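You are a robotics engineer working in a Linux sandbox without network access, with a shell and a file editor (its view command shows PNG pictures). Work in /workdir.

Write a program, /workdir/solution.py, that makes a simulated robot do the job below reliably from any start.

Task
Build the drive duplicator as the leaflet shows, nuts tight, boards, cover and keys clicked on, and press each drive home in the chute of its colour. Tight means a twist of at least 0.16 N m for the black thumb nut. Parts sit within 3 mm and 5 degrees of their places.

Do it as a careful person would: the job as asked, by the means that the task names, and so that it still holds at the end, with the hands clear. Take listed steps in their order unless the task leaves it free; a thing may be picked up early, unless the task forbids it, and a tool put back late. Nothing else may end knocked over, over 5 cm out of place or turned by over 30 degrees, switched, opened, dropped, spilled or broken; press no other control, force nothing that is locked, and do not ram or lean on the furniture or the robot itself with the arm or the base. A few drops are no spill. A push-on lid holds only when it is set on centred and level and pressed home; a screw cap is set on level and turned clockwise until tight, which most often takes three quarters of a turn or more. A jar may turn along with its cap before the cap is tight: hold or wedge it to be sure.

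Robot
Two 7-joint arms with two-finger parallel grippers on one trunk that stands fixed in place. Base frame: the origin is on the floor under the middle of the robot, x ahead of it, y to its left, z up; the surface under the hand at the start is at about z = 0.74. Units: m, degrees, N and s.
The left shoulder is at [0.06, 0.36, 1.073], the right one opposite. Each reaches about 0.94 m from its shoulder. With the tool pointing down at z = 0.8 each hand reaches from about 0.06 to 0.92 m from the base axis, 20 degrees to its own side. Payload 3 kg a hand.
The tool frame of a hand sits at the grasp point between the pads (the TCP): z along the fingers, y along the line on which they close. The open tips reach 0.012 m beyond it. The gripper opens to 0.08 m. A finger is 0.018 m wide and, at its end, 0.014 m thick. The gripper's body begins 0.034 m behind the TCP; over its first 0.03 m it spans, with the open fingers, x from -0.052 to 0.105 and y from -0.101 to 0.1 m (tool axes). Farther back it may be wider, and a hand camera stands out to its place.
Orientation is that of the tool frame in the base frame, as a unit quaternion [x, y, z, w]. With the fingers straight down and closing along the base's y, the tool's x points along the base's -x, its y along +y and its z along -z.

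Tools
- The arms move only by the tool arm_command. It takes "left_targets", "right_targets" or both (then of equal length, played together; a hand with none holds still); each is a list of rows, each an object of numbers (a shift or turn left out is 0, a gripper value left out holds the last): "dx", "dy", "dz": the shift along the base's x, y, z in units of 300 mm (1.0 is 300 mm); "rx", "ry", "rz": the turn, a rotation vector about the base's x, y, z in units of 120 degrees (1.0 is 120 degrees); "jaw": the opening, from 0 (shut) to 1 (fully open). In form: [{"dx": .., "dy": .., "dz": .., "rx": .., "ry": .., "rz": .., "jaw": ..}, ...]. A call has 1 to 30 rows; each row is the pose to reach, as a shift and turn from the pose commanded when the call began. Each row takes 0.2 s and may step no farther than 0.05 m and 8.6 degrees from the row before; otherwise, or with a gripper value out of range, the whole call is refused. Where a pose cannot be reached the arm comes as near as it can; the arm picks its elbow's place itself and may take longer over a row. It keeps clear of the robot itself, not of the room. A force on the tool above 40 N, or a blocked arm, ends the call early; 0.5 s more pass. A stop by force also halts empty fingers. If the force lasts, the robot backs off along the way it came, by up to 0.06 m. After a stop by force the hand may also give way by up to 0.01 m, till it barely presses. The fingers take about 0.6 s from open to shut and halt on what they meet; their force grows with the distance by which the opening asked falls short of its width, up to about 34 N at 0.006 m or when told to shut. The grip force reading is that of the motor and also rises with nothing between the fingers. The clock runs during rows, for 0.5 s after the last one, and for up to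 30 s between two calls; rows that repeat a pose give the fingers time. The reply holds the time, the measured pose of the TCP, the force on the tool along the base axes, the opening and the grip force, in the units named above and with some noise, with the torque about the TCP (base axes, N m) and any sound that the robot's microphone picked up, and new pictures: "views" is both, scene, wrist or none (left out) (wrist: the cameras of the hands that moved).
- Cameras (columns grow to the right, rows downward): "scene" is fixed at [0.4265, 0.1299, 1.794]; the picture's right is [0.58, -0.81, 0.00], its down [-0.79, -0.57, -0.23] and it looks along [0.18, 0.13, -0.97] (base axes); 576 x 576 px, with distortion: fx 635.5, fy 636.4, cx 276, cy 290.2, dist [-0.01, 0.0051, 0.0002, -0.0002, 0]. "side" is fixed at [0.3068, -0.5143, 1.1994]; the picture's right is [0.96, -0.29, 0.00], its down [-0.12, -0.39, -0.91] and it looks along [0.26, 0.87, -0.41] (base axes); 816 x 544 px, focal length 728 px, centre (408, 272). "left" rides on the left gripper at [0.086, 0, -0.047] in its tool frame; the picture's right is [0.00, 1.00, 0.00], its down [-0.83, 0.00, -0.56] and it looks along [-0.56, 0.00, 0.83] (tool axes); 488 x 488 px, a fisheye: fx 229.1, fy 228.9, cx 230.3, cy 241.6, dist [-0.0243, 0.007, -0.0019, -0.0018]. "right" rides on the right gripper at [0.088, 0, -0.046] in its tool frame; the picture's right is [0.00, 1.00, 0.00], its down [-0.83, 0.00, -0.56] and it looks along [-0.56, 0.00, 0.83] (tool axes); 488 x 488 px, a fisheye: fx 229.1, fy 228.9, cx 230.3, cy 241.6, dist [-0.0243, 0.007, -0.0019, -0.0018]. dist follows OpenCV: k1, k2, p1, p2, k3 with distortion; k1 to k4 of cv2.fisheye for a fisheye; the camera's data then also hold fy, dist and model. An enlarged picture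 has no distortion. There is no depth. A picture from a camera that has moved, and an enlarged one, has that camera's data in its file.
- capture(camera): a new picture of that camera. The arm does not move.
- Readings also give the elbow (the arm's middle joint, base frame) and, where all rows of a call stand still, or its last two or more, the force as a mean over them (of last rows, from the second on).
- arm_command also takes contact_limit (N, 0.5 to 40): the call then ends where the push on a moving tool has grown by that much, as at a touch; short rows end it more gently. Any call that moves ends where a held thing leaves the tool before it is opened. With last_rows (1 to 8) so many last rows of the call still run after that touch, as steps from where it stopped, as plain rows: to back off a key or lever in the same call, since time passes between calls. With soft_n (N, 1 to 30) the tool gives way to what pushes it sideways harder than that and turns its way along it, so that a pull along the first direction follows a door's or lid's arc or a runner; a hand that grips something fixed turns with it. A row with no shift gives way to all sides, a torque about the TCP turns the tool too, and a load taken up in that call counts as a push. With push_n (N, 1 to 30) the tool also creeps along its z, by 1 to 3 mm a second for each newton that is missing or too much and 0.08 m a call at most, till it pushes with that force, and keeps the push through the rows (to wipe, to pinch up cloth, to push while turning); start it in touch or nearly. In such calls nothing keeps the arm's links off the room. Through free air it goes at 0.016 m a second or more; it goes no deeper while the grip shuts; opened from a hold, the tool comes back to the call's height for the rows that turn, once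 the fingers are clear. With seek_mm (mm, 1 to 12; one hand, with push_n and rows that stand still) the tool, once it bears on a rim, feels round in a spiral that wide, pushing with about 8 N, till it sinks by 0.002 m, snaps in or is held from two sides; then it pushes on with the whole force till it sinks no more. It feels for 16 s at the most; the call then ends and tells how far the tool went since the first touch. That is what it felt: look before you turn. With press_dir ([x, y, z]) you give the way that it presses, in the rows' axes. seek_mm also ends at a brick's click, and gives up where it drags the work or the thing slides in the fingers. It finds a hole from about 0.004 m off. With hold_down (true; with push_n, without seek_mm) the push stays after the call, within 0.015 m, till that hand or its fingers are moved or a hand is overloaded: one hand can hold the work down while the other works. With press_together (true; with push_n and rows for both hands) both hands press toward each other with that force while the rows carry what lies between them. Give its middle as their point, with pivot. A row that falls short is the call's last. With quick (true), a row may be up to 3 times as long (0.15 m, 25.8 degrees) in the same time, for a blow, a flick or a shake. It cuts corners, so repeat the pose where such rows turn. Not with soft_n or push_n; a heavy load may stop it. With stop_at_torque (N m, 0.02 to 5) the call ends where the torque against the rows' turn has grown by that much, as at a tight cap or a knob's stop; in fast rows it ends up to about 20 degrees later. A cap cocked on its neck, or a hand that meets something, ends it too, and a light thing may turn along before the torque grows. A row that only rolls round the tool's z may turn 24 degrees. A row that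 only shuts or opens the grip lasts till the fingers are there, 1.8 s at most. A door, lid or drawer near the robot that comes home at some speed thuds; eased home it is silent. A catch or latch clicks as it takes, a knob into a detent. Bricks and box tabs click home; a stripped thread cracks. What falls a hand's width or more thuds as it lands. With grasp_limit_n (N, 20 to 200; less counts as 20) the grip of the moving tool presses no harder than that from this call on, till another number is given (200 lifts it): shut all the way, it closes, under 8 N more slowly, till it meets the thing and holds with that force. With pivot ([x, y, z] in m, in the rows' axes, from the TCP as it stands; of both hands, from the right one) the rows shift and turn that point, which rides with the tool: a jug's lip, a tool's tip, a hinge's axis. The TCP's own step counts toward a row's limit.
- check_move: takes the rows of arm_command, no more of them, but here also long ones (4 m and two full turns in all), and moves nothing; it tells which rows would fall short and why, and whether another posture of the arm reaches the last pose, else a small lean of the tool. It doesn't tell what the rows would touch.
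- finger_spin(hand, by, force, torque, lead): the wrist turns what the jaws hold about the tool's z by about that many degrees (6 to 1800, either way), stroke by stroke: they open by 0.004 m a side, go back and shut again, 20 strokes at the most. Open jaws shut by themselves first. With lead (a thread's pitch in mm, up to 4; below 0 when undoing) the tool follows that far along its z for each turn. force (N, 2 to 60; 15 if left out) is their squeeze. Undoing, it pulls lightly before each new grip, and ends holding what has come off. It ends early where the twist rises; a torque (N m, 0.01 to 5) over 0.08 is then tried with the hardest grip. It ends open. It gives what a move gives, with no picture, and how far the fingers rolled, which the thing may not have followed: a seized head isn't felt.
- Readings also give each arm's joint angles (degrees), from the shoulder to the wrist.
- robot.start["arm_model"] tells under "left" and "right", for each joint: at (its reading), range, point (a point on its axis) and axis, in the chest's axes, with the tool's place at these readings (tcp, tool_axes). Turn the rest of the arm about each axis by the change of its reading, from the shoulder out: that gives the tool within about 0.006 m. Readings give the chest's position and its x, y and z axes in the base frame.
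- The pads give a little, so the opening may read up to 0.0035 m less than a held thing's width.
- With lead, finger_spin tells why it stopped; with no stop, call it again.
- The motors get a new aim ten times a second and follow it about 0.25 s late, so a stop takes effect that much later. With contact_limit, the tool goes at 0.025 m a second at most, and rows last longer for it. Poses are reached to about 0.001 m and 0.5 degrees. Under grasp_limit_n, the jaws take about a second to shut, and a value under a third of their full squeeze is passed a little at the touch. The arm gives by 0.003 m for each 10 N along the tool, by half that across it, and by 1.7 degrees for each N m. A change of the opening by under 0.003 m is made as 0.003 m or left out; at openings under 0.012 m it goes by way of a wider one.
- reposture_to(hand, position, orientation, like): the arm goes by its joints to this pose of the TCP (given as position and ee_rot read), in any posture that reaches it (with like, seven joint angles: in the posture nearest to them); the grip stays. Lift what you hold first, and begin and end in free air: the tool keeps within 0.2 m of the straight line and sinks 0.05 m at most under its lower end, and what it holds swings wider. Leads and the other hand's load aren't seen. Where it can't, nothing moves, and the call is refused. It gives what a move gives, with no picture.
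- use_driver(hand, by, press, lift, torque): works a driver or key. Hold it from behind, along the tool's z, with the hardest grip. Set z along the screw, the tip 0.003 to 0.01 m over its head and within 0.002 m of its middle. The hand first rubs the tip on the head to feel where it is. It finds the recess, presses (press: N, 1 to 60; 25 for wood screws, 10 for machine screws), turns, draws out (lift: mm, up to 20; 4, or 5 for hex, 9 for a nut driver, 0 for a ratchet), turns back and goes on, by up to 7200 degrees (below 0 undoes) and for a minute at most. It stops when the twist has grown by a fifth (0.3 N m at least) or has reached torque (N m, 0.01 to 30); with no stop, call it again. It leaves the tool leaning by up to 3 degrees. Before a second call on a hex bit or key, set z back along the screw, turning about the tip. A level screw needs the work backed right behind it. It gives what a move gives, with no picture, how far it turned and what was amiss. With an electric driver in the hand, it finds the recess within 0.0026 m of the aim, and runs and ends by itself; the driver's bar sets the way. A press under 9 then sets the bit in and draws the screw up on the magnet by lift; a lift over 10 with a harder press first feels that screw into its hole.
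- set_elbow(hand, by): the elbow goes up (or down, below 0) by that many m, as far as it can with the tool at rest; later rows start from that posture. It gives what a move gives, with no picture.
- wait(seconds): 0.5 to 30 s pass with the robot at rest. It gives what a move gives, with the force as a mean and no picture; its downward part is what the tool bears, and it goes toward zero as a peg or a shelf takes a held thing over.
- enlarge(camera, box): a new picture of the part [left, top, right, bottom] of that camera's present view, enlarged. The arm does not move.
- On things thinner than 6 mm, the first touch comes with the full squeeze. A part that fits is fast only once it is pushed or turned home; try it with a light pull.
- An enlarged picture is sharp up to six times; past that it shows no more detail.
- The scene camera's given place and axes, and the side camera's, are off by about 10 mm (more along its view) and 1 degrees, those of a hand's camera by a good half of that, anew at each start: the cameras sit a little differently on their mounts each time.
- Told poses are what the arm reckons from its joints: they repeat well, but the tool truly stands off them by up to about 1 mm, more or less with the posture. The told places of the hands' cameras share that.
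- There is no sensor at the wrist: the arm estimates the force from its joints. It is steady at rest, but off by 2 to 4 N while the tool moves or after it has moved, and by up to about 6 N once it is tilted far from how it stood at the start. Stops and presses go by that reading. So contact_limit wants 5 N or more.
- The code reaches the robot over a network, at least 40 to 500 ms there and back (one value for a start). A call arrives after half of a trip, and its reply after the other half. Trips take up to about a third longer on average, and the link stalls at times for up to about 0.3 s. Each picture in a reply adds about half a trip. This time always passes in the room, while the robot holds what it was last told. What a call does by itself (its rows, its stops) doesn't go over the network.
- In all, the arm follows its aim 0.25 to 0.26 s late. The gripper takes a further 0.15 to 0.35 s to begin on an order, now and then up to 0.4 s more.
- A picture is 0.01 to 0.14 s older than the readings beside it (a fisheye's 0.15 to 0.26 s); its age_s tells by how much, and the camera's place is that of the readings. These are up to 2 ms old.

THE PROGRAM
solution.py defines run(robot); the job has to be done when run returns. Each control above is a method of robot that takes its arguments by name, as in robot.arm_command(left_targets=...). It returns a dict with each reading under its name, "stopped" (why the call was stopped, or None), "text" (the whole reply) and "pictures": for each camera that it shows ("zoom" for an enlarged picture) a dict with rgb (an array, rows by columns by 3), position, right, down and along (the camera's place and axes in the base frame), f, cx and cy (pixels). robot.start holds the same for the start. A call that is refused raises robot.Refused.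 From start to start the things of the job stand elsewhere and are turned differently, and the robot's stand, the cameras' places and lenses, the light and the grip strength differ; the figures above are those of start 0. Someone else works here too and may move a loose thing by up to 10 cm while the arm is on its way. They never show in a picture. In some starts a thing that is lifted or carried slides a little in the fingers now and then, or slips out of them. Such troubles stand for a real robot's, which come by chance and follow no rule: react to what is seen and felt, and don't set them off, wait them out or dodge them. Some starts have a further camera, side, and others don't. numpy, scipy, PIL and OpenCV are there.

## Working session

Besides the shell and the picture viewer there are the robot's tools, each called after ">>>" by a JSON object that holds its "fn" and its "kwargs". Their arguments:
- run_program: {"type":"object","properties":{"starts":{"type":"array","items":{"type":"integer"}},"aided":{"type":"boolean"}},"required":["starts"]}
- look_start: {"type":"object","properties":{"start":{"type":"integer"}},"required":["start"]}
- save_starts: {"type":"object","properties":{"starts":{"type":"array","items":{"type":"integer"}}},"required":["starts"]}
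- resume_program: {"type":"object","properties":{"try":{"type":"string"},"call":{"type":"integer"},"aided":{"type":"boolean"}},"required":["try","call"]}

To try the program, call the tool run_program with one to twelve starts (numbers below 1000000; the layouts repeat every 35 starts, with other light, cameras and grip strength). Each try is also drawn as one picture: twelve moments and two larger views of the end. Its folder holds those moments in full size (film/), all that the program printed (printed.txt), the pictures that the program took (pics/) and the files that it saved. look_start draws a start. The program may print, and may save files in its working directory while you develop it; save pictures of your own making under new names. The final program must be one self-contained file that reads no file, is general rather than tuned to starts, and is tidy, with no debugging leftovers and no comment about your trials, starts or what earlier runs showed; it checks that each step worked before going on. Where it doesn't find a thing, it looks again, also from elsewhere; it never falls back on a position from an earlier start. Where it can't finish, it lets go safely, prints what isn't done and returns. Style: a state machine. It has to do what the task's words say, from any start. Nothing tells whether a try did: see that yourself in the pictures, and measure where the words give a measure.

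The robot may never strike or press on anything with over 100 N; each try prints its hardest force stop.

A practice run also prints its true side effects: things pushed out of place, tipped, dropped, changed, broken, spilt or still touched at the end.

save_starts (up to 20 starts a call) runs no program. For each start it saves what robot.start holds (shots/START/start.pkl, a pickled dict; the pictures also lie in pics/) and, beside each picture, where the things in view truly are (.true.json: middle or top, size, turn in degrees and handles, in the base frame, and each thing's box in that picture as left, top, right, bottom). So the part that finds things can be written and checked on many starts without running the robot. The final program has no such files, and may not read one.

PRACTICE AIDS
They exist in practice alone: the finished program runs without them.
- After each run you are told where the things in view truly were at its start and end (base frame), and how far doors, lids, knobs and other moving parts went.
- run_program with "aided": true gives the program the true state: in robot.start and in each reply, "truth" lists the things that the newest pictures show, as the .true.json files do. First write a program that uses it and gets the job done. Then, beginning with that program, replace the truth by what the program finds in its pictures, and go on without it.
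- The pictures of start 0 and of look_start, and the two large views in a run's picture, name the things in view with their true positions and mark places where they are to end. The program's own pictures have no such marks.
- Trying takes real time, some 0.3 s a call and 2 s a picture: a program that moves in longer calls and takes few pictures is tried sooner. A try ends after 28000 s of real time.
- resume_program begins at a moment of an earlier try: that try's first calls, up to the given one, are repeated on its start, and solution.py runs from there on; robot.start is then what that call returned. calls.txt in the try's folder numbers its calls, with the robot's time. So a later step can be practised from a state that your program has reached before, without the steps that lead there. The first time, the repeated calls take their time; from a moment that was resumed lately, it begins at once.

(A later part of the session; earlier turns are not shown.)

```bash
cd /workdir; cat src/i_cell.py
```

```text
# ---------------------------------------------------------------- the table, and the hands' ways over it

TALLEST = 0.16
PARKS = {"left": (0.25, 0.38, 1.22), "right": (0.25, -0.48, 1.18)}
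STATIONS = {"left": ((0.45, 0.36), (0.62, 0.2), (0.78, 0.38)), "right": ((0.45, -0.05), (0.76, 0.1), (0.74, -0.16))}
CORNERS = np.array([(0.22, -0.4), (1.05, 0.7)])
SEATS = [seat for step in LEAFLET for seat in step]
HOVER = 55 * MM
NEAR_EDGE, REACH = 0.335, 0.925
RELAY_COST, ASIDE_COST, MOST_RELAYS = 7, 25, 3
RACK = Solid(rectangle(-63, 63, -26, 26), -4, 27)


class Station:
    """Pictures taken from one place above the table: enlarged ones, and whole ones from a little way apart."""

    def __init__(self, hand, steps):
        hand.settle()
        self.hand, self.wholes = hand, [hand.capture()]
        below = self.wholes[0].project(self.wholes[0].T[:3, 3] - UP)
        self.zooms = [hand.enlarge(below + (x, y), 57) for x in (-100, 0, 100) for y in (-100, 0, 100)]
        start = hand.aim
        for step in steps:
            hand.move(shifted(start, step))
            hand.settle()
            self.wholes.append(hand.capture())


class Cell:
    """What is known of the table. Until it has been surveyed, the hands stay high and away from the wall."""

    def __init__(self, robot):
        readings = dict(robot.start)
        self.hands = [Hand(robot, name, readings) for name in HANDS]
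        self.base, self.things, self.blanks, self.mishaps, self.refreshes = None, [], [], [], 0
        self.clutter, self.wall, self.slack, self.surveyed = NO_POINTS, 0.545, 0.0, False

    def seated(self):
        return [thing for thing in self.things if thing.seat]

    def loose(self):
        held = [hand.thing for hand in self.hands]
        return [thing for thing in self.things if not thing.seat and thing not in held]

    def wanted(self, seats):
        return [thing for thing in self.loose() if any(thing.kind.part is seat.kind for seat in seats)]

    def assembly(self):
        """The base with all that is seated on it, as one shape. Edges that are faint or can shift don't count."""
        shape, faint = Shape(), [CLAMP, NUT] + [CONNECTOR] * any(thing.kind.shape is CHUTE for thing in self.seated())
        shape.add(BASE.shape, np.eye(4))
        for thing in self.seated():
            shape.add(thing.kind.shape, inv(self.base.T) @ thing.T, 0.4 * (thing.kind not in faint))
        return shape.done()

    def move_base(self, T):
        for thing in self.seated():
            thing.T = T @ inv(self.base.T) @ thing.T
        self.base.T = T

    def obstacles(self, without=None):
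        if not self.surveyed:
            return Obstacles(NO_POINTS, TABLE + TALLEST, self.wall)
        skins = [apply(thing.T, thing.kind.shape.skin) for thing in self.things + [self.base] if thing is not without]
        return Obstacles(np.vstack(skins + [self.clutter]), TABLE, self.wall, self.slack)

    def screens(self, thing):
        """The things near this one, which may hide some of it."""
        return [(other.kind.shape, other.T, 0.5 * MM) for other in self.things
                if other is not thing and np.linalg.norm(other.T[:3, 3] - thing.T[:3, 3]) < 0.2]

    def drives(self, more=()):
        """The standing drives as screens."""
        return [(DRIVE, thing.T, 0) for thing in self.loose() + self.seated() + list(more) if thing.kind.shape is DRIVE]

    # ---- ways

    def travel(self, hand, q):
        """Takes a hand to the posture q, with the other one out of its way."""
        for other in self.hands:
            if other is not hand:
                self.park(other)
        self.follow(hand, q)

    def go_over(self, hand, T, q):
        """Takes a hand to the pose T, in a posture like q, or to as far above it as there is ample room."""
        poses = [shifted(T, rise * MM * UP) for rise in range(0, 70, 10)]
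        postures, ends = hand.arm.solve(poses, q)
        obstacles = self.obstacles(hand.thing)
        rooms = [min(AMPLE_ROOM, obstacles.hand(above, hand.width, hand.load)) for above in poses]
        self.travel(hand, postures[np.argmax(np.where(ends > 2, rooms, -1))])

    def park(self, hand):
        spot = pose(PARKS[hand.name], DOWN)
        if np.linalg.norm(hand.pose[:3, 3] - spot[:3, 3]) > 0.03:
            self.follow(hand, hand.arm.solve(spot)[0][0])

    def follow(self, hand, q):
        postures = route(hand.arm, hand.posture, q, self.obstacles(hand.thing), hand.width, hand.load)
        if not postures:
            raise Trouble(f"no clear way was found for the {hand.name} arm")
        for posture in postures:
            stopped = hand.swing(posture)
            if stopped:
                raise Trouble(f"the {hand.name} arm stopped on its way: {stopped}")

    def viewpoints(self, hand, target, distance, pitch, tilt):
        """Postures, the easiest first, in which the camera is that far from target and tilt degrees off its upright."""
        yaws = np.arange(-180, 180, 20)
        poses = [pose(target + distance * rot_z(yaw) @ rot_y(-tilt) @ UP - R @ hand.mount[:3, 3], R)
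                 for yaw, R in ((yaw, tool_down(yaw, pitch)) for yaw in yaws)]
        postures, ends = hand.arm.solve(poses)
        obstacles = self.obstacles(hand.thing)
        cost = np.abs(postures[:, 4]) - np.minimum(ends, 40)
        return [postures[i] for i in np.argsort(cost) if ends[i] > 12 and abs(postures[i, 4]) < 70
                and way_room(hand.arm, [postures[i]] * 2, obstacles, OPEN, None) > 15 * MM]

    # ---- looking over the table

    def overview(self, spots, steps=()):
        """Stations above these spots (hand, place), as far as they can be reached."""
        stations = []
        for hand, spot in spots:
            postures = self.viewpoints(hand, np.r_[spot, TABLE], 0.4, -20, 0)
            if postures:
                self.travel(hand, postures[0])
                if hand.width < 0.9 * OPEN and not hand.thing:
                    hand.move(OPEN)
                stations.append(Station(hand, [np.multiply(step, (1, hand.arm.side, 1)) for step in steps]))
        return stations

    def all_spots(self):
        return [(hand, spot) for hand in self.hands for spot in STATIONS[hand.name]]

    def orbit(self, hand):
        """Sets of pictures of the base from all round it."""
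        sets, target = [], apply(self.base.T, BASE.shape.middle)
        rounds = [sorted(self.viewpoints(hand, target, 0.31, pitch, tilt), key=lambda q: q[6])
                  for pitch, tilt in ((-20, 0), (5, 25))]
        postures = [found[i] for found in rounds if found for i in {0, len(found) // 2, len(found) - 1}]
        for q in sorted(postures, key=lambda q: q[6]):
            self.travel(hand, q)
            hand.settle()
            sets.append(hand.look(apply(self.base.T, BASE.shape.corners), 15 * MM, 150))
        return sets

    def tune(self, hand, stations):
        """Learns the mount and the colours of a hand's camera from the base, and corrects its pictures."""
        sets, own = self.orbit(hand), [station for station in stations if station.hand is hand]
        fix, T, support = calibrate(sets, [station.wholes[0] for station in own], self.base.T)
        if support < 0.5:
            raise Trouble(f"the {hand.name} camera did not make out the base")
        hand.fix, self.base.T = fix, T
        views = sum((station.wholes + station.zooms for station in own), [])
        for view in sum(sets, views):
            view.T = view.told @ fix
        plate = [colours(view, BASE, paint, T) for view in sum(sets, []) for paint in BASE.paints]
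        hand.grey = hand.grey + np.median(np.vstack([tones for tones in plate if tones is not None] or [[0, 0, 0]]), 0)
        for view in views:
            view.grey = hand.grey

    def missing(self):
        kinds = [seat.kind for seat in SEATS]
        for thing in self.things:
            kinds.remove(thing.kind.part)
        return kinds

    def forget(self, thing):
        self.things.remove(thing)
        self.blanks.append(thing)

    def doubt(self, kind, T, spot):
        """What a sighting loses for being far from where the part was lost, and for each time it led nowhere."""
        blanks = sum(np.linalg.norm((blank.T - T)[:2, 3]) < 25 * MM and blank.kind.part is kind.part
                     for blank in self.blanks)
        return 0 if spot is None else min(0.15, np.linalg.norm(T[:2, 3] - spot)) + 0.08 * blanks

    def gather(self, stations, spot=None):
        """Seeks the missing parts in these stations' pictures, first the drives, which may hide others.

        Parts that were lost near spot may have fallen over, or onto something else, and get a close look."""
        sets, wanted, sightings, known = [station.zooms for station in stations], self.missing(), [], len(self.things)
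        kinds = list(dict.fromkeys(wanted)) + [lie for lie in LIES if lie.part in wanted and spot is not None]
        for shape in sorted(dict.fromkeys(kind.shape for kind in kinds), key=lambda shape: shape is not DRIVE):
            same, screens = [kind for kind in kinds if kind.shape is shape], self.drives(choose(sightings, wanted))
            for score, kind, T in search(sets, same, *CORNERS, screens=screens):
                if min(np.linalg.norm((hand.arm.shoulder - T[:3, 3])[:2]) for hand in self.hands) < REACH:
                    sightings.append((score - self.doubt(kind, T, spot), kind, T))
        for perched in (False,) if spot is None else (False, True) * 2:
            shapes = [part.shape for part in self.missing()]
            taken = [thing for thing in self.things + [self.base] if not perched or thing.kind.part.shape in shapes]
            for thing in choose(sightings, self.missing(), taken):
                sightings = [(score, kind, T) for score, kind, T in sightings
                             if kind.part is not thing.kind.part or np.linalg.norm((T - thing.T)[:2, 3]) > 0.01]
                there = spot is None or thing.kind.shape is DRIVE or self.examine(thing)
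                (self.things if there else self.blanks).append(thing)
        for drive in [thing for thing in self.things[known:] if thing.kind.shape is DRIVE]:
            self.face(drive, [station.wholes[0] for station in stations])

    def close_looks(self, thing):
        """Sets of pictures of a thing from close by and from several sides, if a free hand gets there."""
        corners, sets = apply(thing.T, thing.kind.shape.corners), []
        distance = 0.22 + np.ptp(corners, axis=0).max() / 3
        ways = [(hand, self.viewpoints(hand, corners.mean(0), distance, 0, 30))
                for hand in self.hands if not hand.thing]
        hand, postures = max(ways, key=lambda found: len(found[1]))
        for q in sorted(postures, key=lambda q: q[6])[::max(1, (len(postures) - 1) // 2)][:3]:
            self.travel(hand, q)
            hand.move(OPEN)
            hand.settle()
            sets.append(hand.look(corners, 25 * MM))
        return sets

    def face(self, drive, views):
        """Turns a drive's pose round if its label is on the other side. In doubt, it takes more pictures."""
        others = [thing for thing in self.things if thing is not drive]
        if abs(label_lead(views, drive, others)) < 0.25:
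            views = sum(self.close_looks(drive), views)
        if label_lead(views, drive, others) < 0:
            drive.T = drive.T @ place(yaw=180)

    def examine(self, thing):
        """Looks at a part closely, to tell how it lies. Gives whether it is there."""
        part, sets = thing.kind.part, self.close_looks(thing)
        if len(sets) < 2:
            return True
        forms = [(*locate(sets, kind, thing.T[:2, 3]), kind) for kind in [part] + LIES if kind.part is part]
        score, T, thing.kind = max(forms, key=lambda found: found[0])
        twins = [other for other in self.things if other is not thing and other.kind.part.shape is part.shape]
        if score < 0.42 or any(overlap(thing.kind, T, other.kind, other.T) for other in twins):
            return False
        thing.T, thing.perched = T, not alike(BASE, T, grounded(part.shape, T), 2.5 * MM, 3)
        return True

    def survey(self):
        """Finds the base, the parts, the wall and whatever else stands on the table."""
        stations = self.overview(self.all_spots(), [(0, -0.045, 0), (-0.045, 0, 0)])
        bases = choose(search([station.zooms for station in stations], [BASE], *CORNERS, 1), [BASE])
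        if not bases:
            raise Trouble("the base was not found")
        self.base, self.things = bases[0], []
        for hand in self.hands[::-1]:
            self.tune(hand, stations)
        self.gather(stations)
        clouds = [stereo(station.wholes, self.things + [self.base]) for station in stations]
        racks = [apply(thing.T, RACK.skin()) for thing in self.things if thing.kind.shape is DRIVE]
        self.clutter = np.vstack([columns(clouds, self.things + [self.base])] + racks)
        edge = left_edge([view for station in stations for view in station.wholes])
        self.wall, self.surveyed = edge + 0.028 if edge else self.wall, True

    def confirm(self, stations):
        """Finds the base anew in these stations' pictures, and forgets the loose things that have left their places."""
        sets = [station.zooms for station in stations]

        def covered(thing):
            return any(np.linalg.norm((views[0].T - thing.T)[:2, 3]) < 0.22 for views in sets)

        if covered(self.base):
            whole = Kind(BASE.name, self.assembly(), 7, BASE.paints)
            low, high = self.base.T[:2, 3] - 0.13, self.base.T[:2, 3] + 0.13
            poses = [self.base.T] + [T @ place(yaw=half) for views in sets for half in HALF
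                                     for T in candidates(views, BASE, TABLE, low, high, 1)]
            score, T = max((appraise(sets, whole, T) for T in poses if angle_between(T, self.base.T) < 100),
                           key=lambda found: found[0])
            if score > 0.3:
                self.move_base(T)
        for thing in [thing for thing in self.loose() if covered(thing) and not thing.perched]:
            score, thing.T = appraise(sets, thing.kind, thing.T, self.drives())
            if score < 0.35:
                self.things.remove(thing)

    def refresh(self, spot, thorough):
        """Looks again round this spot, and over the whole table if something is missing; each time from new places."""
        self.refreshes += 1
        hand, stations = self.hands[0 if spot[1] > 0.1 else 1], []
        near, aside = np.clip(spot, (0.42, -0.2), (0.8, self.wall - 0.2)), rot_z(137 * self.refreshes)[:2, 0] * 0.04
        close = [(hand, near), (hand, near - (0.09, 0.06 * hand.arm.side))]
        for spots in [close + self.all_spots()] if thorough and self.missing() else [close, self.all_spots()]:
            stations += self.overview([(hand, aside + at) for hand, at in spots])
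            self.confirm(stations)
            self.gather(stations, spot)
            if not self.missing():
                break

    # ---- choosing a grip

    def approaches(self, thing, T, rise, picking=False, grips=None, turns=None):
        """Each hand's ways to a thing, were it at the pose T."""
        obstacles = self.obstacles(thing)
        if picking:
            points = np.vstack([obstacles.points, apply(T, thing.kind.shape.skin)])
            obstacles = Obstacles(points, TABLE, self.wall, self.slack)
        places = [T @ place(yaw=turn) for turn in turns or thing.kind.turns]
        return [Approach(hand, grips or thing.kind.grips, places, obstacles, rise, picking, self.mishaps)
                for hand in self.hands]

    def free_places(self, thing):
        """For each of a few spots with room for this thing and the fingers, the poses in which it could lie there.

        Low parts go where both hands reach. A drive goes near the robot, as far from all else as can be."""
        yaws = {1: range(0, 360, 45), 2: range(0, 180, 30)}.get(1 if thing.kind in LIES else len(thing.kind.turns), [0])
        spans = [np.linspace(-half, half, 2 + int(half / 0.01)) for half in np.abs(thing.kind.shape.corners).max(0)[:2]]
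        foot, grid = (np.stack(np.meshgrid(*axes), -1).reshape(-1, 2) for axes in (
            spans, (np.arange(NEAR_EDGE, 0.78, 0.02), np.arange(-0.4, self.wall - 0.12, 0.02))))
        feet = grid[:, None, None] + np.array([foot @ rot_z(yaw)[:2, :2].T for yaw in yaws])
        near, enough = ((0.35, -0.1), 0.11) if thing.kind.shape is DRIVE else ((0.5, 0.12), 0.045)
        rooms = cKDTree(self.obstacles(thing).points[:, :2]).query(feet, distance_upper_bound=enough)[0]
        rooms = np.where(feet[..., 0] > NEAR_EDGE, np.minimum(rooms, enough), 0).min(-1)
        spots = []
        for i in np.argsort(np.linalg.norm(grid - near, axis=1) - 8 * rooms.mean(1)):
            if len(spots) < 6 and rooms[i].max() > 12 * MM and all(np.hypot(*grid[i] - grid[j]) > 0.07 for j in spots):
                spots.append(i)
        return [[pose((*grid[i], TABLE), rot_z(yaw)) for yaw, room in zip(yaws, rooms[i]) if room > 12 * MM]
                for i in spots]

    def relay(self, thing, picks, puts, bar):
        """The first of two moves, together cheaper than bar, that take a thing to its seat by way of a free spot."""
        best = None
        if not cheapest(thing, picks, picks, bar) or not cheapest(thing, puts, puts, bar):
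            return None
        for places in self.free_places(thing):
            for T in places:
                second = cheapest(thing, self.approaches(thing, T, HOVER, True), puts, bar - RELAY_COST)
                first = second and cheapest(thing, picks, self.approaches(thing, T, 20 * MM),
                                            bar - RELAY_COST - second.cost)
                if first:
                    best, bar = first, RELAY_COST + first.cost + second.cost
            if best:
                best.cost = bar
                break
        return best

    def seatings(self, thing, seat):
        """Each hand's ways to set a thing into a seat. A nut is turned with the hand upright, from a fixed start."""
        puts = self.approaches(thing, shifted(self.base.T @ seat.T, seat.rest * UP), seat.entry - seat.rest + 10 * MM,
                               turns=HALF if seat.kind is NUT else None)
        for put in puts:
            put.costs[[grip.askew and seat.kind.shape is not DRIVE for grip in put.grips]] = np.inf
            put.costs[1:] += np.inf if seat.kind is NUT else 0
        return puts

    def fitting(self, seats):
        """The best next move toward filling one of these seats: its cost, its plan, and the seat if it ends there."""
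        best, pairs = (np.inf, None, None), []
        for seat in seats:
            for thing in self.loose():
                if thing.kind is seat.kind:
                    pairs.append((thing, self.approaches(thing, thing.T, HOVER, True), self.seatings(thing, seat)))
                    plan = cheapest(*pairs[-1], best[0])
                    best = (plan.cost, plan, seat) if plan else best
        for thing, picks, puts in pairs:
            plan = best[0] > RELAY_COST + 2 and thing.relays < MOST_RELAYS and self.relay(thing, picks, puts, best[0])
            best = (plan.cost, plan, None) if plan else best
        for thing in self.wanted(seats):
            plan = not best[1] and thing.kind in LIES and self.aside(thing)
            best = (plan.cost, plan, None) if plan else best
        return best

    def aside(self, thing):
        """The next move in taking a thing to a free spot, or None. One that has fallen over is tilted back there."""
        picks, tried = self.approaches(thing, thing.T, HOVER, True), []
        for places in self.free_places(thing):
            tilted = [T @ thing.kind.righted for T in places]
            tried.append([Approach(hand, thing.kind.grips, tilted, self.obstacles(thing), 20 * MM, False, [])
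                          for hand in self.hands])
            plan = cheapest(thing, picks, tried[-1])
            if plan:
                return plan
        relays = (self.relay(thing, picks, puts, np.inf) for puts in tried[:3] if thing.kind in LIES)
        return next(filter(None, relays), None)

    def plan(self, seats):
        """The next move and the seat in which it ends, if any.

        Things that block the way are set aside first. Where room is too short even so, the margins are cut."""
        cost, plan, seat = self.fitting(seats)
        wanted = self.wanted(seats)
        others = [thing for thing in self.loose() if thing not in wanted and thing.relays < MOST_RELAYS]
        drives = [thing for thing in others if thing.kind.shape is DRIVE]
        near = [thing for thing in others if not plan and thing not in drives
                and any(np.linalg.norm((thing.T - part.T)[:2, 3]) < 0.1 for part in wanted)]
        if wanted and cost > ASIDE_COST:
            for blockers in [[thing] for thing in drives] + [drives] * (len(drives) > 1) + [[thing] for thing in near]:
                trial = copy.copy(self)
                trial.things = [thing for thing in self.things if thing not in blockers]
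                if trial.fitting(seats)[0] < cost - ASIDE_COST:
                    plans = [found for found in map(self.aside, blockers) if found]
                    if plans:
                        return min(plans, key=lambda found: found.cost), None
        if wanted and not plan and not self.slack:
            trial = copy.copy(self)
            trial.slack = SLACK
            return trial.plan(seats)
        return plan, seat
```

```bash
cd /workdir; cat /tmp/bash_jobs.1000/0594cf063a24/stdout; cat dev/full.py; (OMP_NUM_THREADS=1 python3 dev/full.py p 9 12 14 16 17 23 27 30 34 35 > /tmp/p0 2>&1 &) ; (OMP_NUM_THREADS=1 python3 dev/full.py p 40 13 31 20 28 10 11 > /tmp/p1 2>&1 &)
```

```text
    17 ['OFF thumb nut [  1. -10.   0.] 128']
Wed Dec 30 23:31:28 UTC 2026
exec(open('/workdir/dev/sv2.py').read())
def survey_of(run,n):
    S=stations_of(run,n); cell=Cell(Fake(n%35)); cell.face=lambda *a:None; tt=true_things(n)
    cell.base=[t for t in tt if t.kind is BASE][0]; cell.gather(S); msg=[]
    for t in tt:
        c=[e for e in cell.things if e.kind is t.kind]
        if t.kind is BASE: continue
        if not c: msg.append('MISSED '+t.kind.name); continue
        e=min(c,key=lambda e:np.linalg.norm(e.T[:3,3]-t.T[:3,3]))
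        if e.kind.shape is DRIVE and angle_between(e.T,t.T)>90: e.T=e.T@place(yaw=180)
        if not alike(t.kind,e.T,t.T,7*MM,4): msg.append('OFF %s %s %.0f'%(t.kind.name,((e.T-t.T)[:3,3]*1e3).round(),yaw_of(e.T)-yaw_of(t.T)))
    if cell.missing(): msg.append('missing %s'%[k.name for k in cell.missing()])
    clouds=[stereo(s.wholes,cell.things+[cell.base]) for s in S]
    cell.clutter=np.vstack([columns(clouds,cell.things+[cell.base])]+[apply(t.T,RACK.skin()) for t in cell.things if t.kind.shape is DRIVE])
    cell.wall,cell.surveyed=left_edge([v for s in S for v in s.wholes])+0.028,True
    pickle.dump(dict(things=[(t.kind.name,t.T) for t in [cell.base]+cell.things],clutter=cell.clutter,wall=cell.wall),open(f'/workdir/dev/cache/L{n%35}.pkl','wb'))
    if msg: print('   ',n,msg,flush=True)
    return cell
def cached(n):
    C=pickle.load(open(f'/workdir/dev/cache/L{n%35}.pkl','rb')); cell=Cell(Fake(n%35)); K={k.name:k for k in NAMES.values()}
    cell.base,*cell.things=[Thing(K[a],T) for a,T in C['things']]; cell.clutter,cell.wall,cell.surveyed=C['clutter'],C['wall'],True
    return cell
if __name__=='__main__':
    mode=sys.argv[1]; ns=list(map(int,sys.argv[2:])); RUN={n:r for r,n in SURVEYS}
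    for n in ns:
        if mode=='s': t0=time.time(); survey_of(RUN[n],n); print(n,'surveyed %.0fs'%(time.time()-t0),flush=True)
        else: make=cached; go(n,mode=='v')
```

```bash
cd /workdir; cat src/c_parts.py
```

```text
# ---------------------------------------------------------------- the kit's parts (mm, from the middle of the foot)

ROWS = {"A": 49, "B": 5}
LETTERS = {"A": ([(-4.7, -4.4), (-1.25, 4.7)], [(1.25, 4.7), (4.7, -4.4)], [(-1.7, -2.5), (1.7, -2.5)]),
           "B": ([(-4.45, -4.6), (-4.45, 4.6)], [(-3.8, 5.25), (1.2, 5.25), (3.4, 4.4), (4.1, 2.5)],
                 [(-3.8, -5.25), (1.3, -5.25), (3.6, -4.5), (4.7, -2.4)])}
STUDS = ((-88, 27), (88, 27))
STEMS = (2, 26, 50)
PLATE = 10
PANEL = -47


def base_shape():
    s = Shape(3.0)
    s.solids += [Solid(rectangle(-103, 103, -74, 74), 3, 7.5), Solid(rectangle(-101, 101, -72, 72), 2, PLATE)]
    s.rim(rectangle(-104, 104, -75, 75), PLATE, trim=4, radius=3.7, weight=0.5)
    s.rim(rectangle(-104, 104, -75, 75), 2, face=-1, trim=4, radius=3.7, weight=0.2)
    s.pitch = 0.8
    for row, strokes in LETTERS.items():
        for stroke in strokes:
            for (x0, y0), (x1, y1) in zip(stroke, stroke[1:]):
                s.edge((x0, y0 + ROWS[row], PLATE), (x1, y1 + ROWS[row], PLATE), UP, UP, weight=2)
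    for x, y in [(x, y) for y in ROWS.values() for x in (-66, -35, 28, 66)] + [(-48, -47), (36, -55)]:
        s.cylinder(x, y, 3, PLATE, 13, top=0.3, foot=1)
        s.cylinder(x, y, 2, 13, 15, sides=0)
    for x, y in STUDS:
        s.cylinder(x, y, 2.95, PLATE, 37.5, top=0, foot=1)
        s.ring(x, y, 2.95, 38.7, radius=1.5)
    return s.done()


def board_shape(length, width, top):
    s = Shape()
    s.box(-length, length, -width, width, top - 1.6, top, sides=0)
    s.box(0.2 - length, length - 0.2, 0.1 - width, width - 0.1, 0, top - 1.6, top=0, foot=0.5, corner=1.5)
    return s


def connector_shape():
    s = board_shape(45, 13, 7.6)
    s.box(-42, 1.2, 7.45, 11.6, 7.6, 14.3, foot=0.5)
    return s.done()


def switch_shape():
    s = board_shape(60, 16, 7.8)
    s.box(-52, -16, -4.9, 4.9, 7.8, 14, foot=0.5)
    for x in STEMS:
        s.box(x - 6, x + 6, -6, 6, 7.8, 11.3, sides=0)
        s.box(x - 2.3, x + 2.3, -2.3, 2.3, 11.3, 21.9, foot=0.5)
    return s.done()


def chute_shape():
    s = Shape(1.5)
    for side in (-1, 1):
        s.solids += [Solid(rectangle(-55.2, 55.2, *sorted(side * np.array([14.5, 17.5]))), 0, 51.8),
                     Solid(rectangle(*sorted(side * np.array([52.2, 55.2])), -17.5, 17.5), 0, 51.8)]
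        s.box(*sorted(side * np.array([54, 98])), -12, 12, 0, 5.8, foot=0.5)
        s.ring(side * 66, 0, 3.25, 5.8, wall=-1)
    outline = rectangle(-55.2, 55.2, -17.5, 17.5)
    s.rim(outline, 51.8)
    s.rim(outline, 0, face=-1, weight=0.5)
    s.uprights(outline, 0, 51.8)
    s.rim(rectangle(-51.3, 51.3, -13.55, 13.55), 49.7, wall=-1)
    return s.done()


def clamp_shape():
    s = Shape(0.7)
    s.box(-10, 10, -32, 32, 5.3, 15, foot=1, corner=2.2)
    s.box(-9.6, 9.6, -9.3, 9.3, 0, 5.3, top=0, foot=0.5)
    s.ring(0, 0, 3.35, 0, face=-1, wall=-1)
    s.ring(0, 0, 3.35, 15, wall=-1)
    return s.done()


def nut_shape():
    s = Shape(0.6)
    s.cylinder(0, 0, 11.7, 0, 10.5, top=0, sides=0.5, foot=0.5)
    s.cylinder(0, 0, 11, 10.5, 11.5, sides=0)
    s.ring(0, 0, 3.35, 11.5, wall=-1)
    return s.done()


def display_shape():
    s = Shape(0.7)
    s.box(-20.85, 20.85, -8.95, 8.95, 6.2, 17, foot=1)
    s.box(-15, 15, -1.8, 1.8, 0, 6.2, top=0, foot=1)
    s.rim(rectangle(-18.1, 18.1, -6.55, 6.55), 17)
    return s.done()


def cover_shape():
    s = Shape()
    s.box(-63.5, 63.5, -19.5, 19.5, 0, 16.1, foot=0.5, corner=2.2)
    s.solids = [Solid(rectangle(*span), 0, 16.1) for span in (
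        (-63.5, -56, -18.3, 18.3), (-62.3, -12, -19.5, -10), (-62.3, -12, 10, 19.5), (-12, 62.3, -19.5, 19.5),
        (62.3, 63.5, -18.3, 18.3))]
    s.rim(rectangle(-56, -12, -10, 10), 16.1, wall=-1)
    for x in STEMS:
        s.rim(rectangle(x - 3.6, x + 3.6, -3.6, 3.6), 16.1, wall=-1)
    return s.done()


def key_shape():
    s = Shape(0.5)
    s.cylinder(0, 0, 7.5, 0, 9.7, top=0, foot=1)
    s.solids.append(Solid(circle(0, 0, 6.5, 12), 9.7, 10.9))
    s.ring(0, 0, 7.5, 10.9, radius=1.2)
    s.ring(0, 0, 4.1, 0, face=-1, wall=-1, weight=2)
    return s.done()


def drive_shape():
    s = Shape(1.5)
    s.solids += [Solid(rectangle(-50.8, 50.8, -11, 13), 0, 144), Solid(rectangle(-46, 46, -13, 0), 0, 141),
                 Solid(rectangle(-44, 44, -10, 10), 144, 147)]
    s.rim(rectangle(-40.2, 40.2, -9.3, 9.3), 147)
    s.edge((-45, -11, 144.2), (45, -11, 144.2), UP, (0, -1, 0), weight=0.3)
    for x in (-50.8, 50.8):
        out = (np.sign(x), 0, 0)
        s.edge((40.2 * out[0], -8.5, 147), (40.2 * out[0], 8.5, 147), UP, out, weight=2)
        s.edge((x, 13, 1), (x, 13, 143), out, (0, 1, 0), weight=0.3)
        s.edge((x, -10.5, 1), (x, -10.5, 141), out, out, weight=0.15)
        s.edge((x, -9, 143.8), (x, 12, 143.8), UP, out, weight=0.5)
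        s.edge((x, -9, 0), (x, 12, 0), -UP, out, weight=1.5)
        rail = [(out[0] * u, v, 144) for u, v in ((45.9, 10), (45.9, 12.8), (50, 12.8))]
        for p, q in zip(rail, rail[1:]):
            s.edge(p, q, UP, UP, weight=5)
        for hole in (circle(6.7, z, 1.6, 8) for z in (28.5, 70.1, 130.1)):
            for p, q in zip(hole, np.roll(hole, -1, 0)):
                s.edge((x, *p), (x, *q), out, out, weight=2.5)
    return s.done()


class Grip:
    """A way to hold a part: the tool's pose T in the part's frame and the width between the pads.

    The tips are at (x, y, z) in mm. They close along the part's y, or along its x for a yaw of 90. Where reach or room
    is short, the hand meets the part askew, at the pose `first`. The part then lines up with the pads more or less.
    The hand comes straight down, or along the fingers if they have to slant into an opening."""

    def __init__(self, x, y, z, yaw, pitch, width, cost, roll=0, skew=0, slanting=False):
        R, slant = tool_down(yaw, pitch), math.radians(math.hypot(roll, skew))
        self.axis = R[:, 2] / R[2, 2] if slanting else UP
        self.T = pose(np.array([x, y, z + 8 * abs(math.sin(math.radians(pitch)))]) * MM - 12 * MM * R[:, 2], R)
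        self.first = pose(apply(self.T, 4 * MM * UP), rot_z(skew) @ R @ rot_x(roll)) @ place(z=-4)
        self.width, self.askew = width * MM, slant > 0
        self.widest = (width + 18 * math.sin(slant)) / math.cos(slant) * MM
        self.opening = min(OPEN, self.widest + 10 * MM)
        tips = [(u * 9 * MM, v * (self.opening / 2 + 13 * MM), 12 * MM) for u in (-1, 1) for v in (-1, 1)]
        self.first[2, 3] += max(0.0, 0.5 * MM - apply(self.first, tips)[:, 2].min())
        self.tips = apply(self.first, tips)
        self.cost = cost + (pitch / 25) ** 2 + (6 + abs(roll) + abs(skew) / 4) * self.askew


def grips(spots, yaw, width, cost=0.0, pitches=(0, -12, 12, -18, -24, 24, -36), both_ways=True, slants=((0, 0),)):
    return [Grip(x, y, z, yaw + flip, pitch, width, cost + extra, *slant) for x, y, z, extra in spots
            for flip in ((0, 180) if both_ways else (0,)) for pitch in pitches for slant in slants]


def askew(spots, yaw, width, rolls, skews=(), pitches=(0, -12, 12, -24, 24, -36), both_ways=False):
    rolls, skews = ([0] + [sign * angle for angle in angles for sign in (-1, 1)] for angles in (rolls, skews))
    return grips(spots, yaw, width, 0, pitches, both_ways, [(roll, skew) for roll in rolls for skew in skews][1:])


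# Lights as gain, glare and how unlikely they are: plain, three with glare, two in shade.
LIGHTS = np.array([(1, 0, 0), (1, 0.12, 0.08), (1, 0.3, 0.21), (1, 0.6, 0.42), (0.7, 0, 0.1), (0.5, 0, 0.25)])


class Paint:
    """A patch of one colour on top of a part. Colours are tones less those of the base."""

    def __init__(self, colour, x, y, z, lights=LIGHTS):
        plain = np.exp(np.linalg.solve(TONES, colour))
        self.colours, self.doubts = np.log(plain * lights[:, :1] + lights[:, 1:2]) @ TONES.T, lights[:, 2]
        self.leeway = (0.4 + 0.6 * math.hypot(*colour[1:]), 0.1, 0.09) + np.abs(self.colours) * (0, 0.2, 0.25)
        spans = [np.linspace(*span, 5) if np.ndim(span) else [span] for span in (x, y, z)]
        self.points = np.stack(np.meshgrid(*spans), -1).reshape(-1, 3) * MM

    def moved(self, T):
        other = copy.copy(self)
        other.points = apply(T, self.points)
        return other

    def agreement(self, tones):
        """How well these tones agree with the paint in one of the lights, from 0 to 1."""
        misses = np.sum(((tones[:, None] - self.colours) / self.leeway) ** 2, -1)
        return np.mean(np.max(np.exp(-0.5 * misses - self.doubts), 1))


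def clamp_paints(bar, hole):
    """The grey of both arms at the height bar, and the dark of the hole, which counts as much as they do."""
    return [paint for y in ((-28, -12), (12, 28)) for paint in (
        Paint(GREY, (-6, 6), y, bar), Paint((-1.4, -0.02, 0), (-1.2, 1.2), (-1.2, 1.2), hole, LIGHTS[:1]))]


GREY, WHITE, BLACK = (-0.05, 0, 0), (0.2, 0.02, 0.03), (-1.15, -0.03, 0)
GREEN, TEAL, ORANGE = (-0.65, -0.42, 0), (-0.55, -0.5, -0.16), (-0.4, 0.31, 0.47)
RED, YELLOW = (-0.67, 0.58, 0.3), (-0.17, 0.1, 0.55)
BLUE, SCREEN = (-0.7, -0.28, -0.35), (-0.17, -0.05, 0.09)


class Kind:
    """A kind of part. top is the height of its clearest rims; turns lists the turns that leave it the same.

    A part that clicks on has presses: ways to set the fingertips on its middle."""

    def __init__(self, name, shape, top, paints, turns=(0,), holds=(), presses=()):
        self.name, self.shape, self.top, self.paints = name, shape, top * MM, paints
        self.turns, self.grips, self.presses, self.round = turns, holds, presses, len(turns) > 2
        self.part, self.righted = self, np.eye(4)


def resting(shape, R, core):
    """The pose in which a shape that is turned by R touches the table, with the point core over the origin."""
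    corners = np.vstack([solid.corners for solid in shape.solids]) @ R.T
    return pose(-np.r_[(R @ core)[:2], corners[:, 2].min()], R)


class Lie(Kind):
    """A way in which a small part can lie after a fall: turned by yaw, then tilted about y.

    The fingers close along y, round the point `core` mm up the part's axis, and tilt it back by `back` degrees.
    From there it drops onto its next face. Grips from the side only serve to take it to where there is room."""

    def __init__(self, part, yaw, tilt, back, core, width, paints):
        T, after = (resting(part.shape, rot_y(angle) @ rot_z(yaw), core * MM * UP) for angle in (tilt, tilt - back))
        shape, holds = Shape(), []
        shape.add(part.shape, T)
        shape.done().skin = apply(T, np.vstack([part.shape.skin, part.shape.point]))
        middles = np.array([apply(at, core * MM * UP) for at in (T, after)]) / MM
        for flip, later in ((0, back), (180, -back)):
            for pitch in range(-51, 34, 3):
                slants = np.radians([pitch, np.clip(pitch + later, -51, 51)])
                depth = min(5, *(middles[:, 2] - 1 - 9 * np.abs(np.sin(slants))) / np.cos(slants))
                tips = middles[0] + depth * tool_down(flip, pitch)[:, 2] - 8 * abs(math.sin(slants[0])) * UP
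                holds += [Grip(*tips, flip, pitch, width, 5 - depth)] * int(depth > -1)
        across, side = np.ptp(shape.corners[:, 0]) / MM, [(shape.middle[0] / MM, 0, 2, 0)]
        holds += grips(side, 90, across, 3) + askew(side, 90, across, [8], (20, 35), both_ways=True)
        super().__init__(part.name, shape, shape.middle[2] / MM, [paint.moved(T) for paint in paints],
                         part.turns if tilt == 180 else (0,), holds)
        self.part, self.righted = part, after @ inv(T)


def chute_lie(chute, colour):
    """A chute on its side, with its mouth toward x. It is tilted back by an end wall, one finger in the mouth."""
    lie = Lie(chute, 90, 90, 87, 45, 4, [Paint(colour, x, 17.5, (8, 44)) for x in ((-50, -20), (20, 50))])
    ears = [(-42, y, 12, 0) for y in (-72, 72)]
    lie.grips = ([Grip(0, y, 6.5, 0, pitch, 4, 0, slanting=True) for y in (-53.2, 53.2) for pitch in (-48, -45, -42)]
                 + grips([(-19, y, 24, abs(y) / 15) for y in (0, -25, 25)], 90, 51.8, 3)
                 + grips(ears, 90, 5.8, 5) + askew(ears, 90, 5.8, [8], [20], both_ways=True))
    return lie


def presses(x, y, z, yaws, opening=0):
    return [grip for yaw in yaws for grip in grips([(x, y, z, 0)], yaw, opening, pitches=(0, -10, 10, -20, 20))]


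HALF, ROUND = (0, 180), tuple(range(0, 360, 15))
CHUTE_GRIPS = (grips([(x, 0, 36, abs(x) / 15) for x in (0, -25, 25)], 0, 35, both_ways=False)
               + grips([(x, y, 38, abs(x) / 15) for x in (0, -25, 25) for y in (-15.5, 15.5)], 0, 4, 0.5,
                       both_ways=False)
               + grips([(x, 0, 36, 0) for x in (-53.2, 53.2)], 90, 4, 2.0, (0, -8, 8, -16, 16), False)
               + grips([(x, 0, 39, 0) for x in (-53.2, 53.2)], 90, 4, 2.0, (-24, 24, -30, 30), False)
               + askew([(0, 0, 36, 0)], 0, 35, (8, 16, 24)))
KEY_GRIPS = grips([(0, 0, 2, 0)], 0, 15, both_ways=False) + askew([(0, 0, 2, 0)], 0, 15, [8])
DRIVE_GRIPS = (grips([(0, 0, 126, 0), (0, 0, 132, 2), (-25, 0, 126, 5), (25, 0, 126, 5)], 0, 26,
                     pitches=range(-60, 61, 10))
               + askew([(0, 0, 126, 0)], 0, 26, (5, 10, 15, 20, 25), (), range(-45, 46, 15), True))

BASE = Kind("base", base_shape(), 7, [Paint(GREY, (x - 10, x + 10), (-68, -62), PLATE) for x in (-80, 0, 80)])
CONNECTOR = Kind("connector board", connector_shape(), 7.6,
                 [Paint(GREEN, (5, 40), (-11, -8), 7.6), Paint(GREEN, (-40, 40), (-6, 0), 7.6),
                  Paint(BLACK, (-38, -3), (9, 10), 14.3)],
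                 holds=grips([(x, 0, 1.5, abs(x) / 10) for x in (0, -18, 18)], 0, 26)
                 + grips([(-20, 9.5, 8.6, 0)], 90, 44, 4.0)
                 + askew([(-8, 9.5, 8.6, 0)], 0, 4.2, [8], (20, 40), both_ways=True), presses=presses(0, -3, 7.6, [90]))
CHUTE, KEY, DRIVE = chute_shape(), key_shape(), drive_shape()
TEAL_CHUTE, ORANGE_CHUTE = (
    Kind(name + " chute", CHUTE, 51, [Paint(colour, (-50, 50), y, 51.3) for y in (-15.6, 15.6)], HALF, CHUTE_GRIPS)
    for name, colour in (("teal", TEAL), ("orange", ORANGE)))
CLAMP = Kind("clamp bar", clamp_shape(), 15, clamp_paints(15, 15), HALF,
             grips([(0, 0, 6.5, 0)], 90, 20, 1.0, both_ways=False) + grips([(0, 0, 6.5, 0)], 0, 64, both_ways=False)
             + askew([(0, 0, 6.5, 0)], 90, 20, [8], (20, 35, 50)))
NUT = Kind("thumb nut", nut_shape(), 11.5, [Paint(BLACK, (-7, 7), (-7, 7), 11.5)], ROUND,
           grips([(0, 0, 2, 0)], 0, 23.5, pitches=(0, -8, 8, -16, 16, 24, *range(-39, -23, 3)), both_ways=False)
           + askew([(0, 0, 2, 0)], 0, 23.5, [8]))
SWITCH = Kind("switch board", switch_shape(), 7.2,
              [Paint(GREEN, (-55, 55), y, 7.8) for y in (-12, 12)] + [Paint(BLACK, (-48, -20), (-3, 3), 14)],
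              holds=grips([(26, 0, 14.8, 0)], 90, 52.6, 2.0) + grips([(14, 0, 14.8, 0)], 90, 28.6, 2.0)
              + grips([(x, 0, 1.5, abs(x) / 8) for x in (0, -25, 25, -50, 50)], 0, 32)
              + askew([(2, 0, 13, 0)], 0, 4.6, (8, 16), (20, 40), both_ways=True),
              presses=presses(-24, 0, 14, [0]))
DISPLAY = Kind("display", display_shape(), 17,
               [Paint(SCREEN, (-14, 14), (-4, 4), 17)] + [Paint(BLUE, (-16, 16), y, 17) for y in (-7.75, 7.75)], HALF,
               grips([(0, 0, 7.5, 0)], 0, 18, both_ways=False) + grips([(0, 0, 7.5, 0)], 90, 41.7, both_ways=False)
               + askew([(0, 0, 7.5, 0)], 0, 18, [8], (20, 35, 50)) + askew([(0, 0, 7.5, 0)], 90, 41.7, (), (12, 24)),
               presses(0, 0, 17, [0, 90]))
COVER = Kind("cover", cover_shape(), 16.1, [Paint(BLACK, (-58, 58), y, 16.1) for y in (-15, 15)],
             holds=grips([(x, 0, 4, abs(x) / 20) for x in (0, -25, 25)], 0, 39)
             + grips([(x, 0, 2, 0) for x in (-62.5, 62.5)], 0, 39, 3.0, (-36, -30, -24, -18, 18, 24, 30, 36))
             + grips([(-59.75, y, 10.5, 0) for y in (-4.5, 4.5)], 90, 7.5, 8.0, (-36, -27, 27, 36))
             + askew([(0, 0, 4, 0)], 0, 39, [8], (20, 35), both_ways=True),
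             presses=presses(0, 0, 16.1, [0], 12))
KEY_COLOURS = {"white": WHITE, "red": RED, "yellow": YELLOW}
WHITE_KEY, RED_KEY, YELLOW_KEY = KEYS = tuple(
    Kind(name + " key", KEY, 10, [Paint(colour, (-4, 4), (-4, 4), 10.9)], ROUND, KEY_GRIPS, presses(0, 0, 10.9, [0]))
    for name, colour in KEY_COLOURS.items())
TEAL_DRIVE, ORANGE_DRIVE = (
    Kind(name + " drive", DRIVE, 146, [Paint(colour, x, (-6, 6), 147) for x in ((-35, -5), (5, 35))],
         holds=DRIVE_GRIPS, presses=presses(0, 0, 147, [0, 45, 90, 135]))
    for name, colour in (("teal", TEAL), ("orange", ORANGE)))
LIES = [Lie(CLAMP, 0, 90, 66, 10, 64, [Paint(GREY, -10, y, (8, 12)) for y in ((-28, -5), (5, 28))]),
        Lie(CLAMP, 0, 180, 75, 10, 64, clamp_paints(5.3, 0)),
        Lie(NUT, 0, 90, 54, 5.7, 23.5, [Paint(BLACK, -11.7, (-3, 3), (3, 8))]),
        Lie(DISPLAY, 90, 38, 38, 11.6, 41.7, DISPLAY.paints[:1] + [Paint(BLUE, (-16, 16), 8.95, (9, 15))]),
        Lie(DISPLAY, 90, 90, 60, 11.6, 41.7, [Paint(BLUE, (-16, 16), 8.95, (9, 15))]),
        Lie(DISPLAY, 90, 180, 75, 11.6, 41.7, [Paint(BLUE, (-16, 16), y, 6.2) for y in (-7, 7)]),
        chute_lie(TEAL_CHUTE, TEAL), chute_lie(ORANGE_CHUTE, ORANGE)]
for key, colour in zip(KEYS, KEY_COLOURS.values()):
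    LIES += [Lie(key, 0, 90, 60, 5.4, 15, [Paint(colour, -7.5, (-2, 2), (3, 8))]),
             Lie(key, 0, 180, 69, 5.4, 15, [Paint(colour, (-2, 2), y, 0) for y in (-5.8, 5.8)])]


class Seat:
    """A place in the duplicator. The part first meets it `entry` mm above it, and slides in freely to `rest` mm."""

    def __init__(self, kind, label, x, y, z, entry, rest):
        self.kind, self.name, self.T = kind, (label + " " + kind.name).strip(), place(x, y, z)
        self.entry, self.rest = entry * MM, rest * MM


LEAFLET = [
    [Seat(CONNECTOR, side, 0, y, PLATE, 5, 1) for side, y in zip(("rear", "front"), ROWS.values())],
    [Seat(TEAL_CHUTE, "", 0, ROWS["A"], PLATE, 15, 0), Seat(ORANGE_CHUTE, "", 0, ROWS["B"], PLATE, 15, 0)],
    [Seat(CLAMP, side, x, y, PLATE + 0.6, 28.5, 0) for side, (x, y) in zip(HANDS, STUDS)],
    [Seat(NUT, side, x, y, PLATE + 15.6, 13.5, 6.4) for side, (x, y) in zip(HANDS, STUDS)],
    [Seat(SWITCH, "", 0, PANEL, PLATE, 5, 1)],
    [Seat(DISPLAY, "", -34, PANEL, PLATE + 7.8, 6.5, 1.5)],
    [Seat(COVER, "", 0, PANEL, PLATE, 25, 1.5)],
    [Seat(kind, "", x, PANEL, PLATE + 16.5, 6, 1.5) for kind, x in zip((WHITE_KEY, RED_KEY, YELLOW_KEY), STEMS)],
    [Seat(kind, "", 0, y, PLATE + 8.5, 44, 6) for kind, y in zip((TEAL_DRIVE, ORANGE_DRIVE), ROWS.values())],
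]
```

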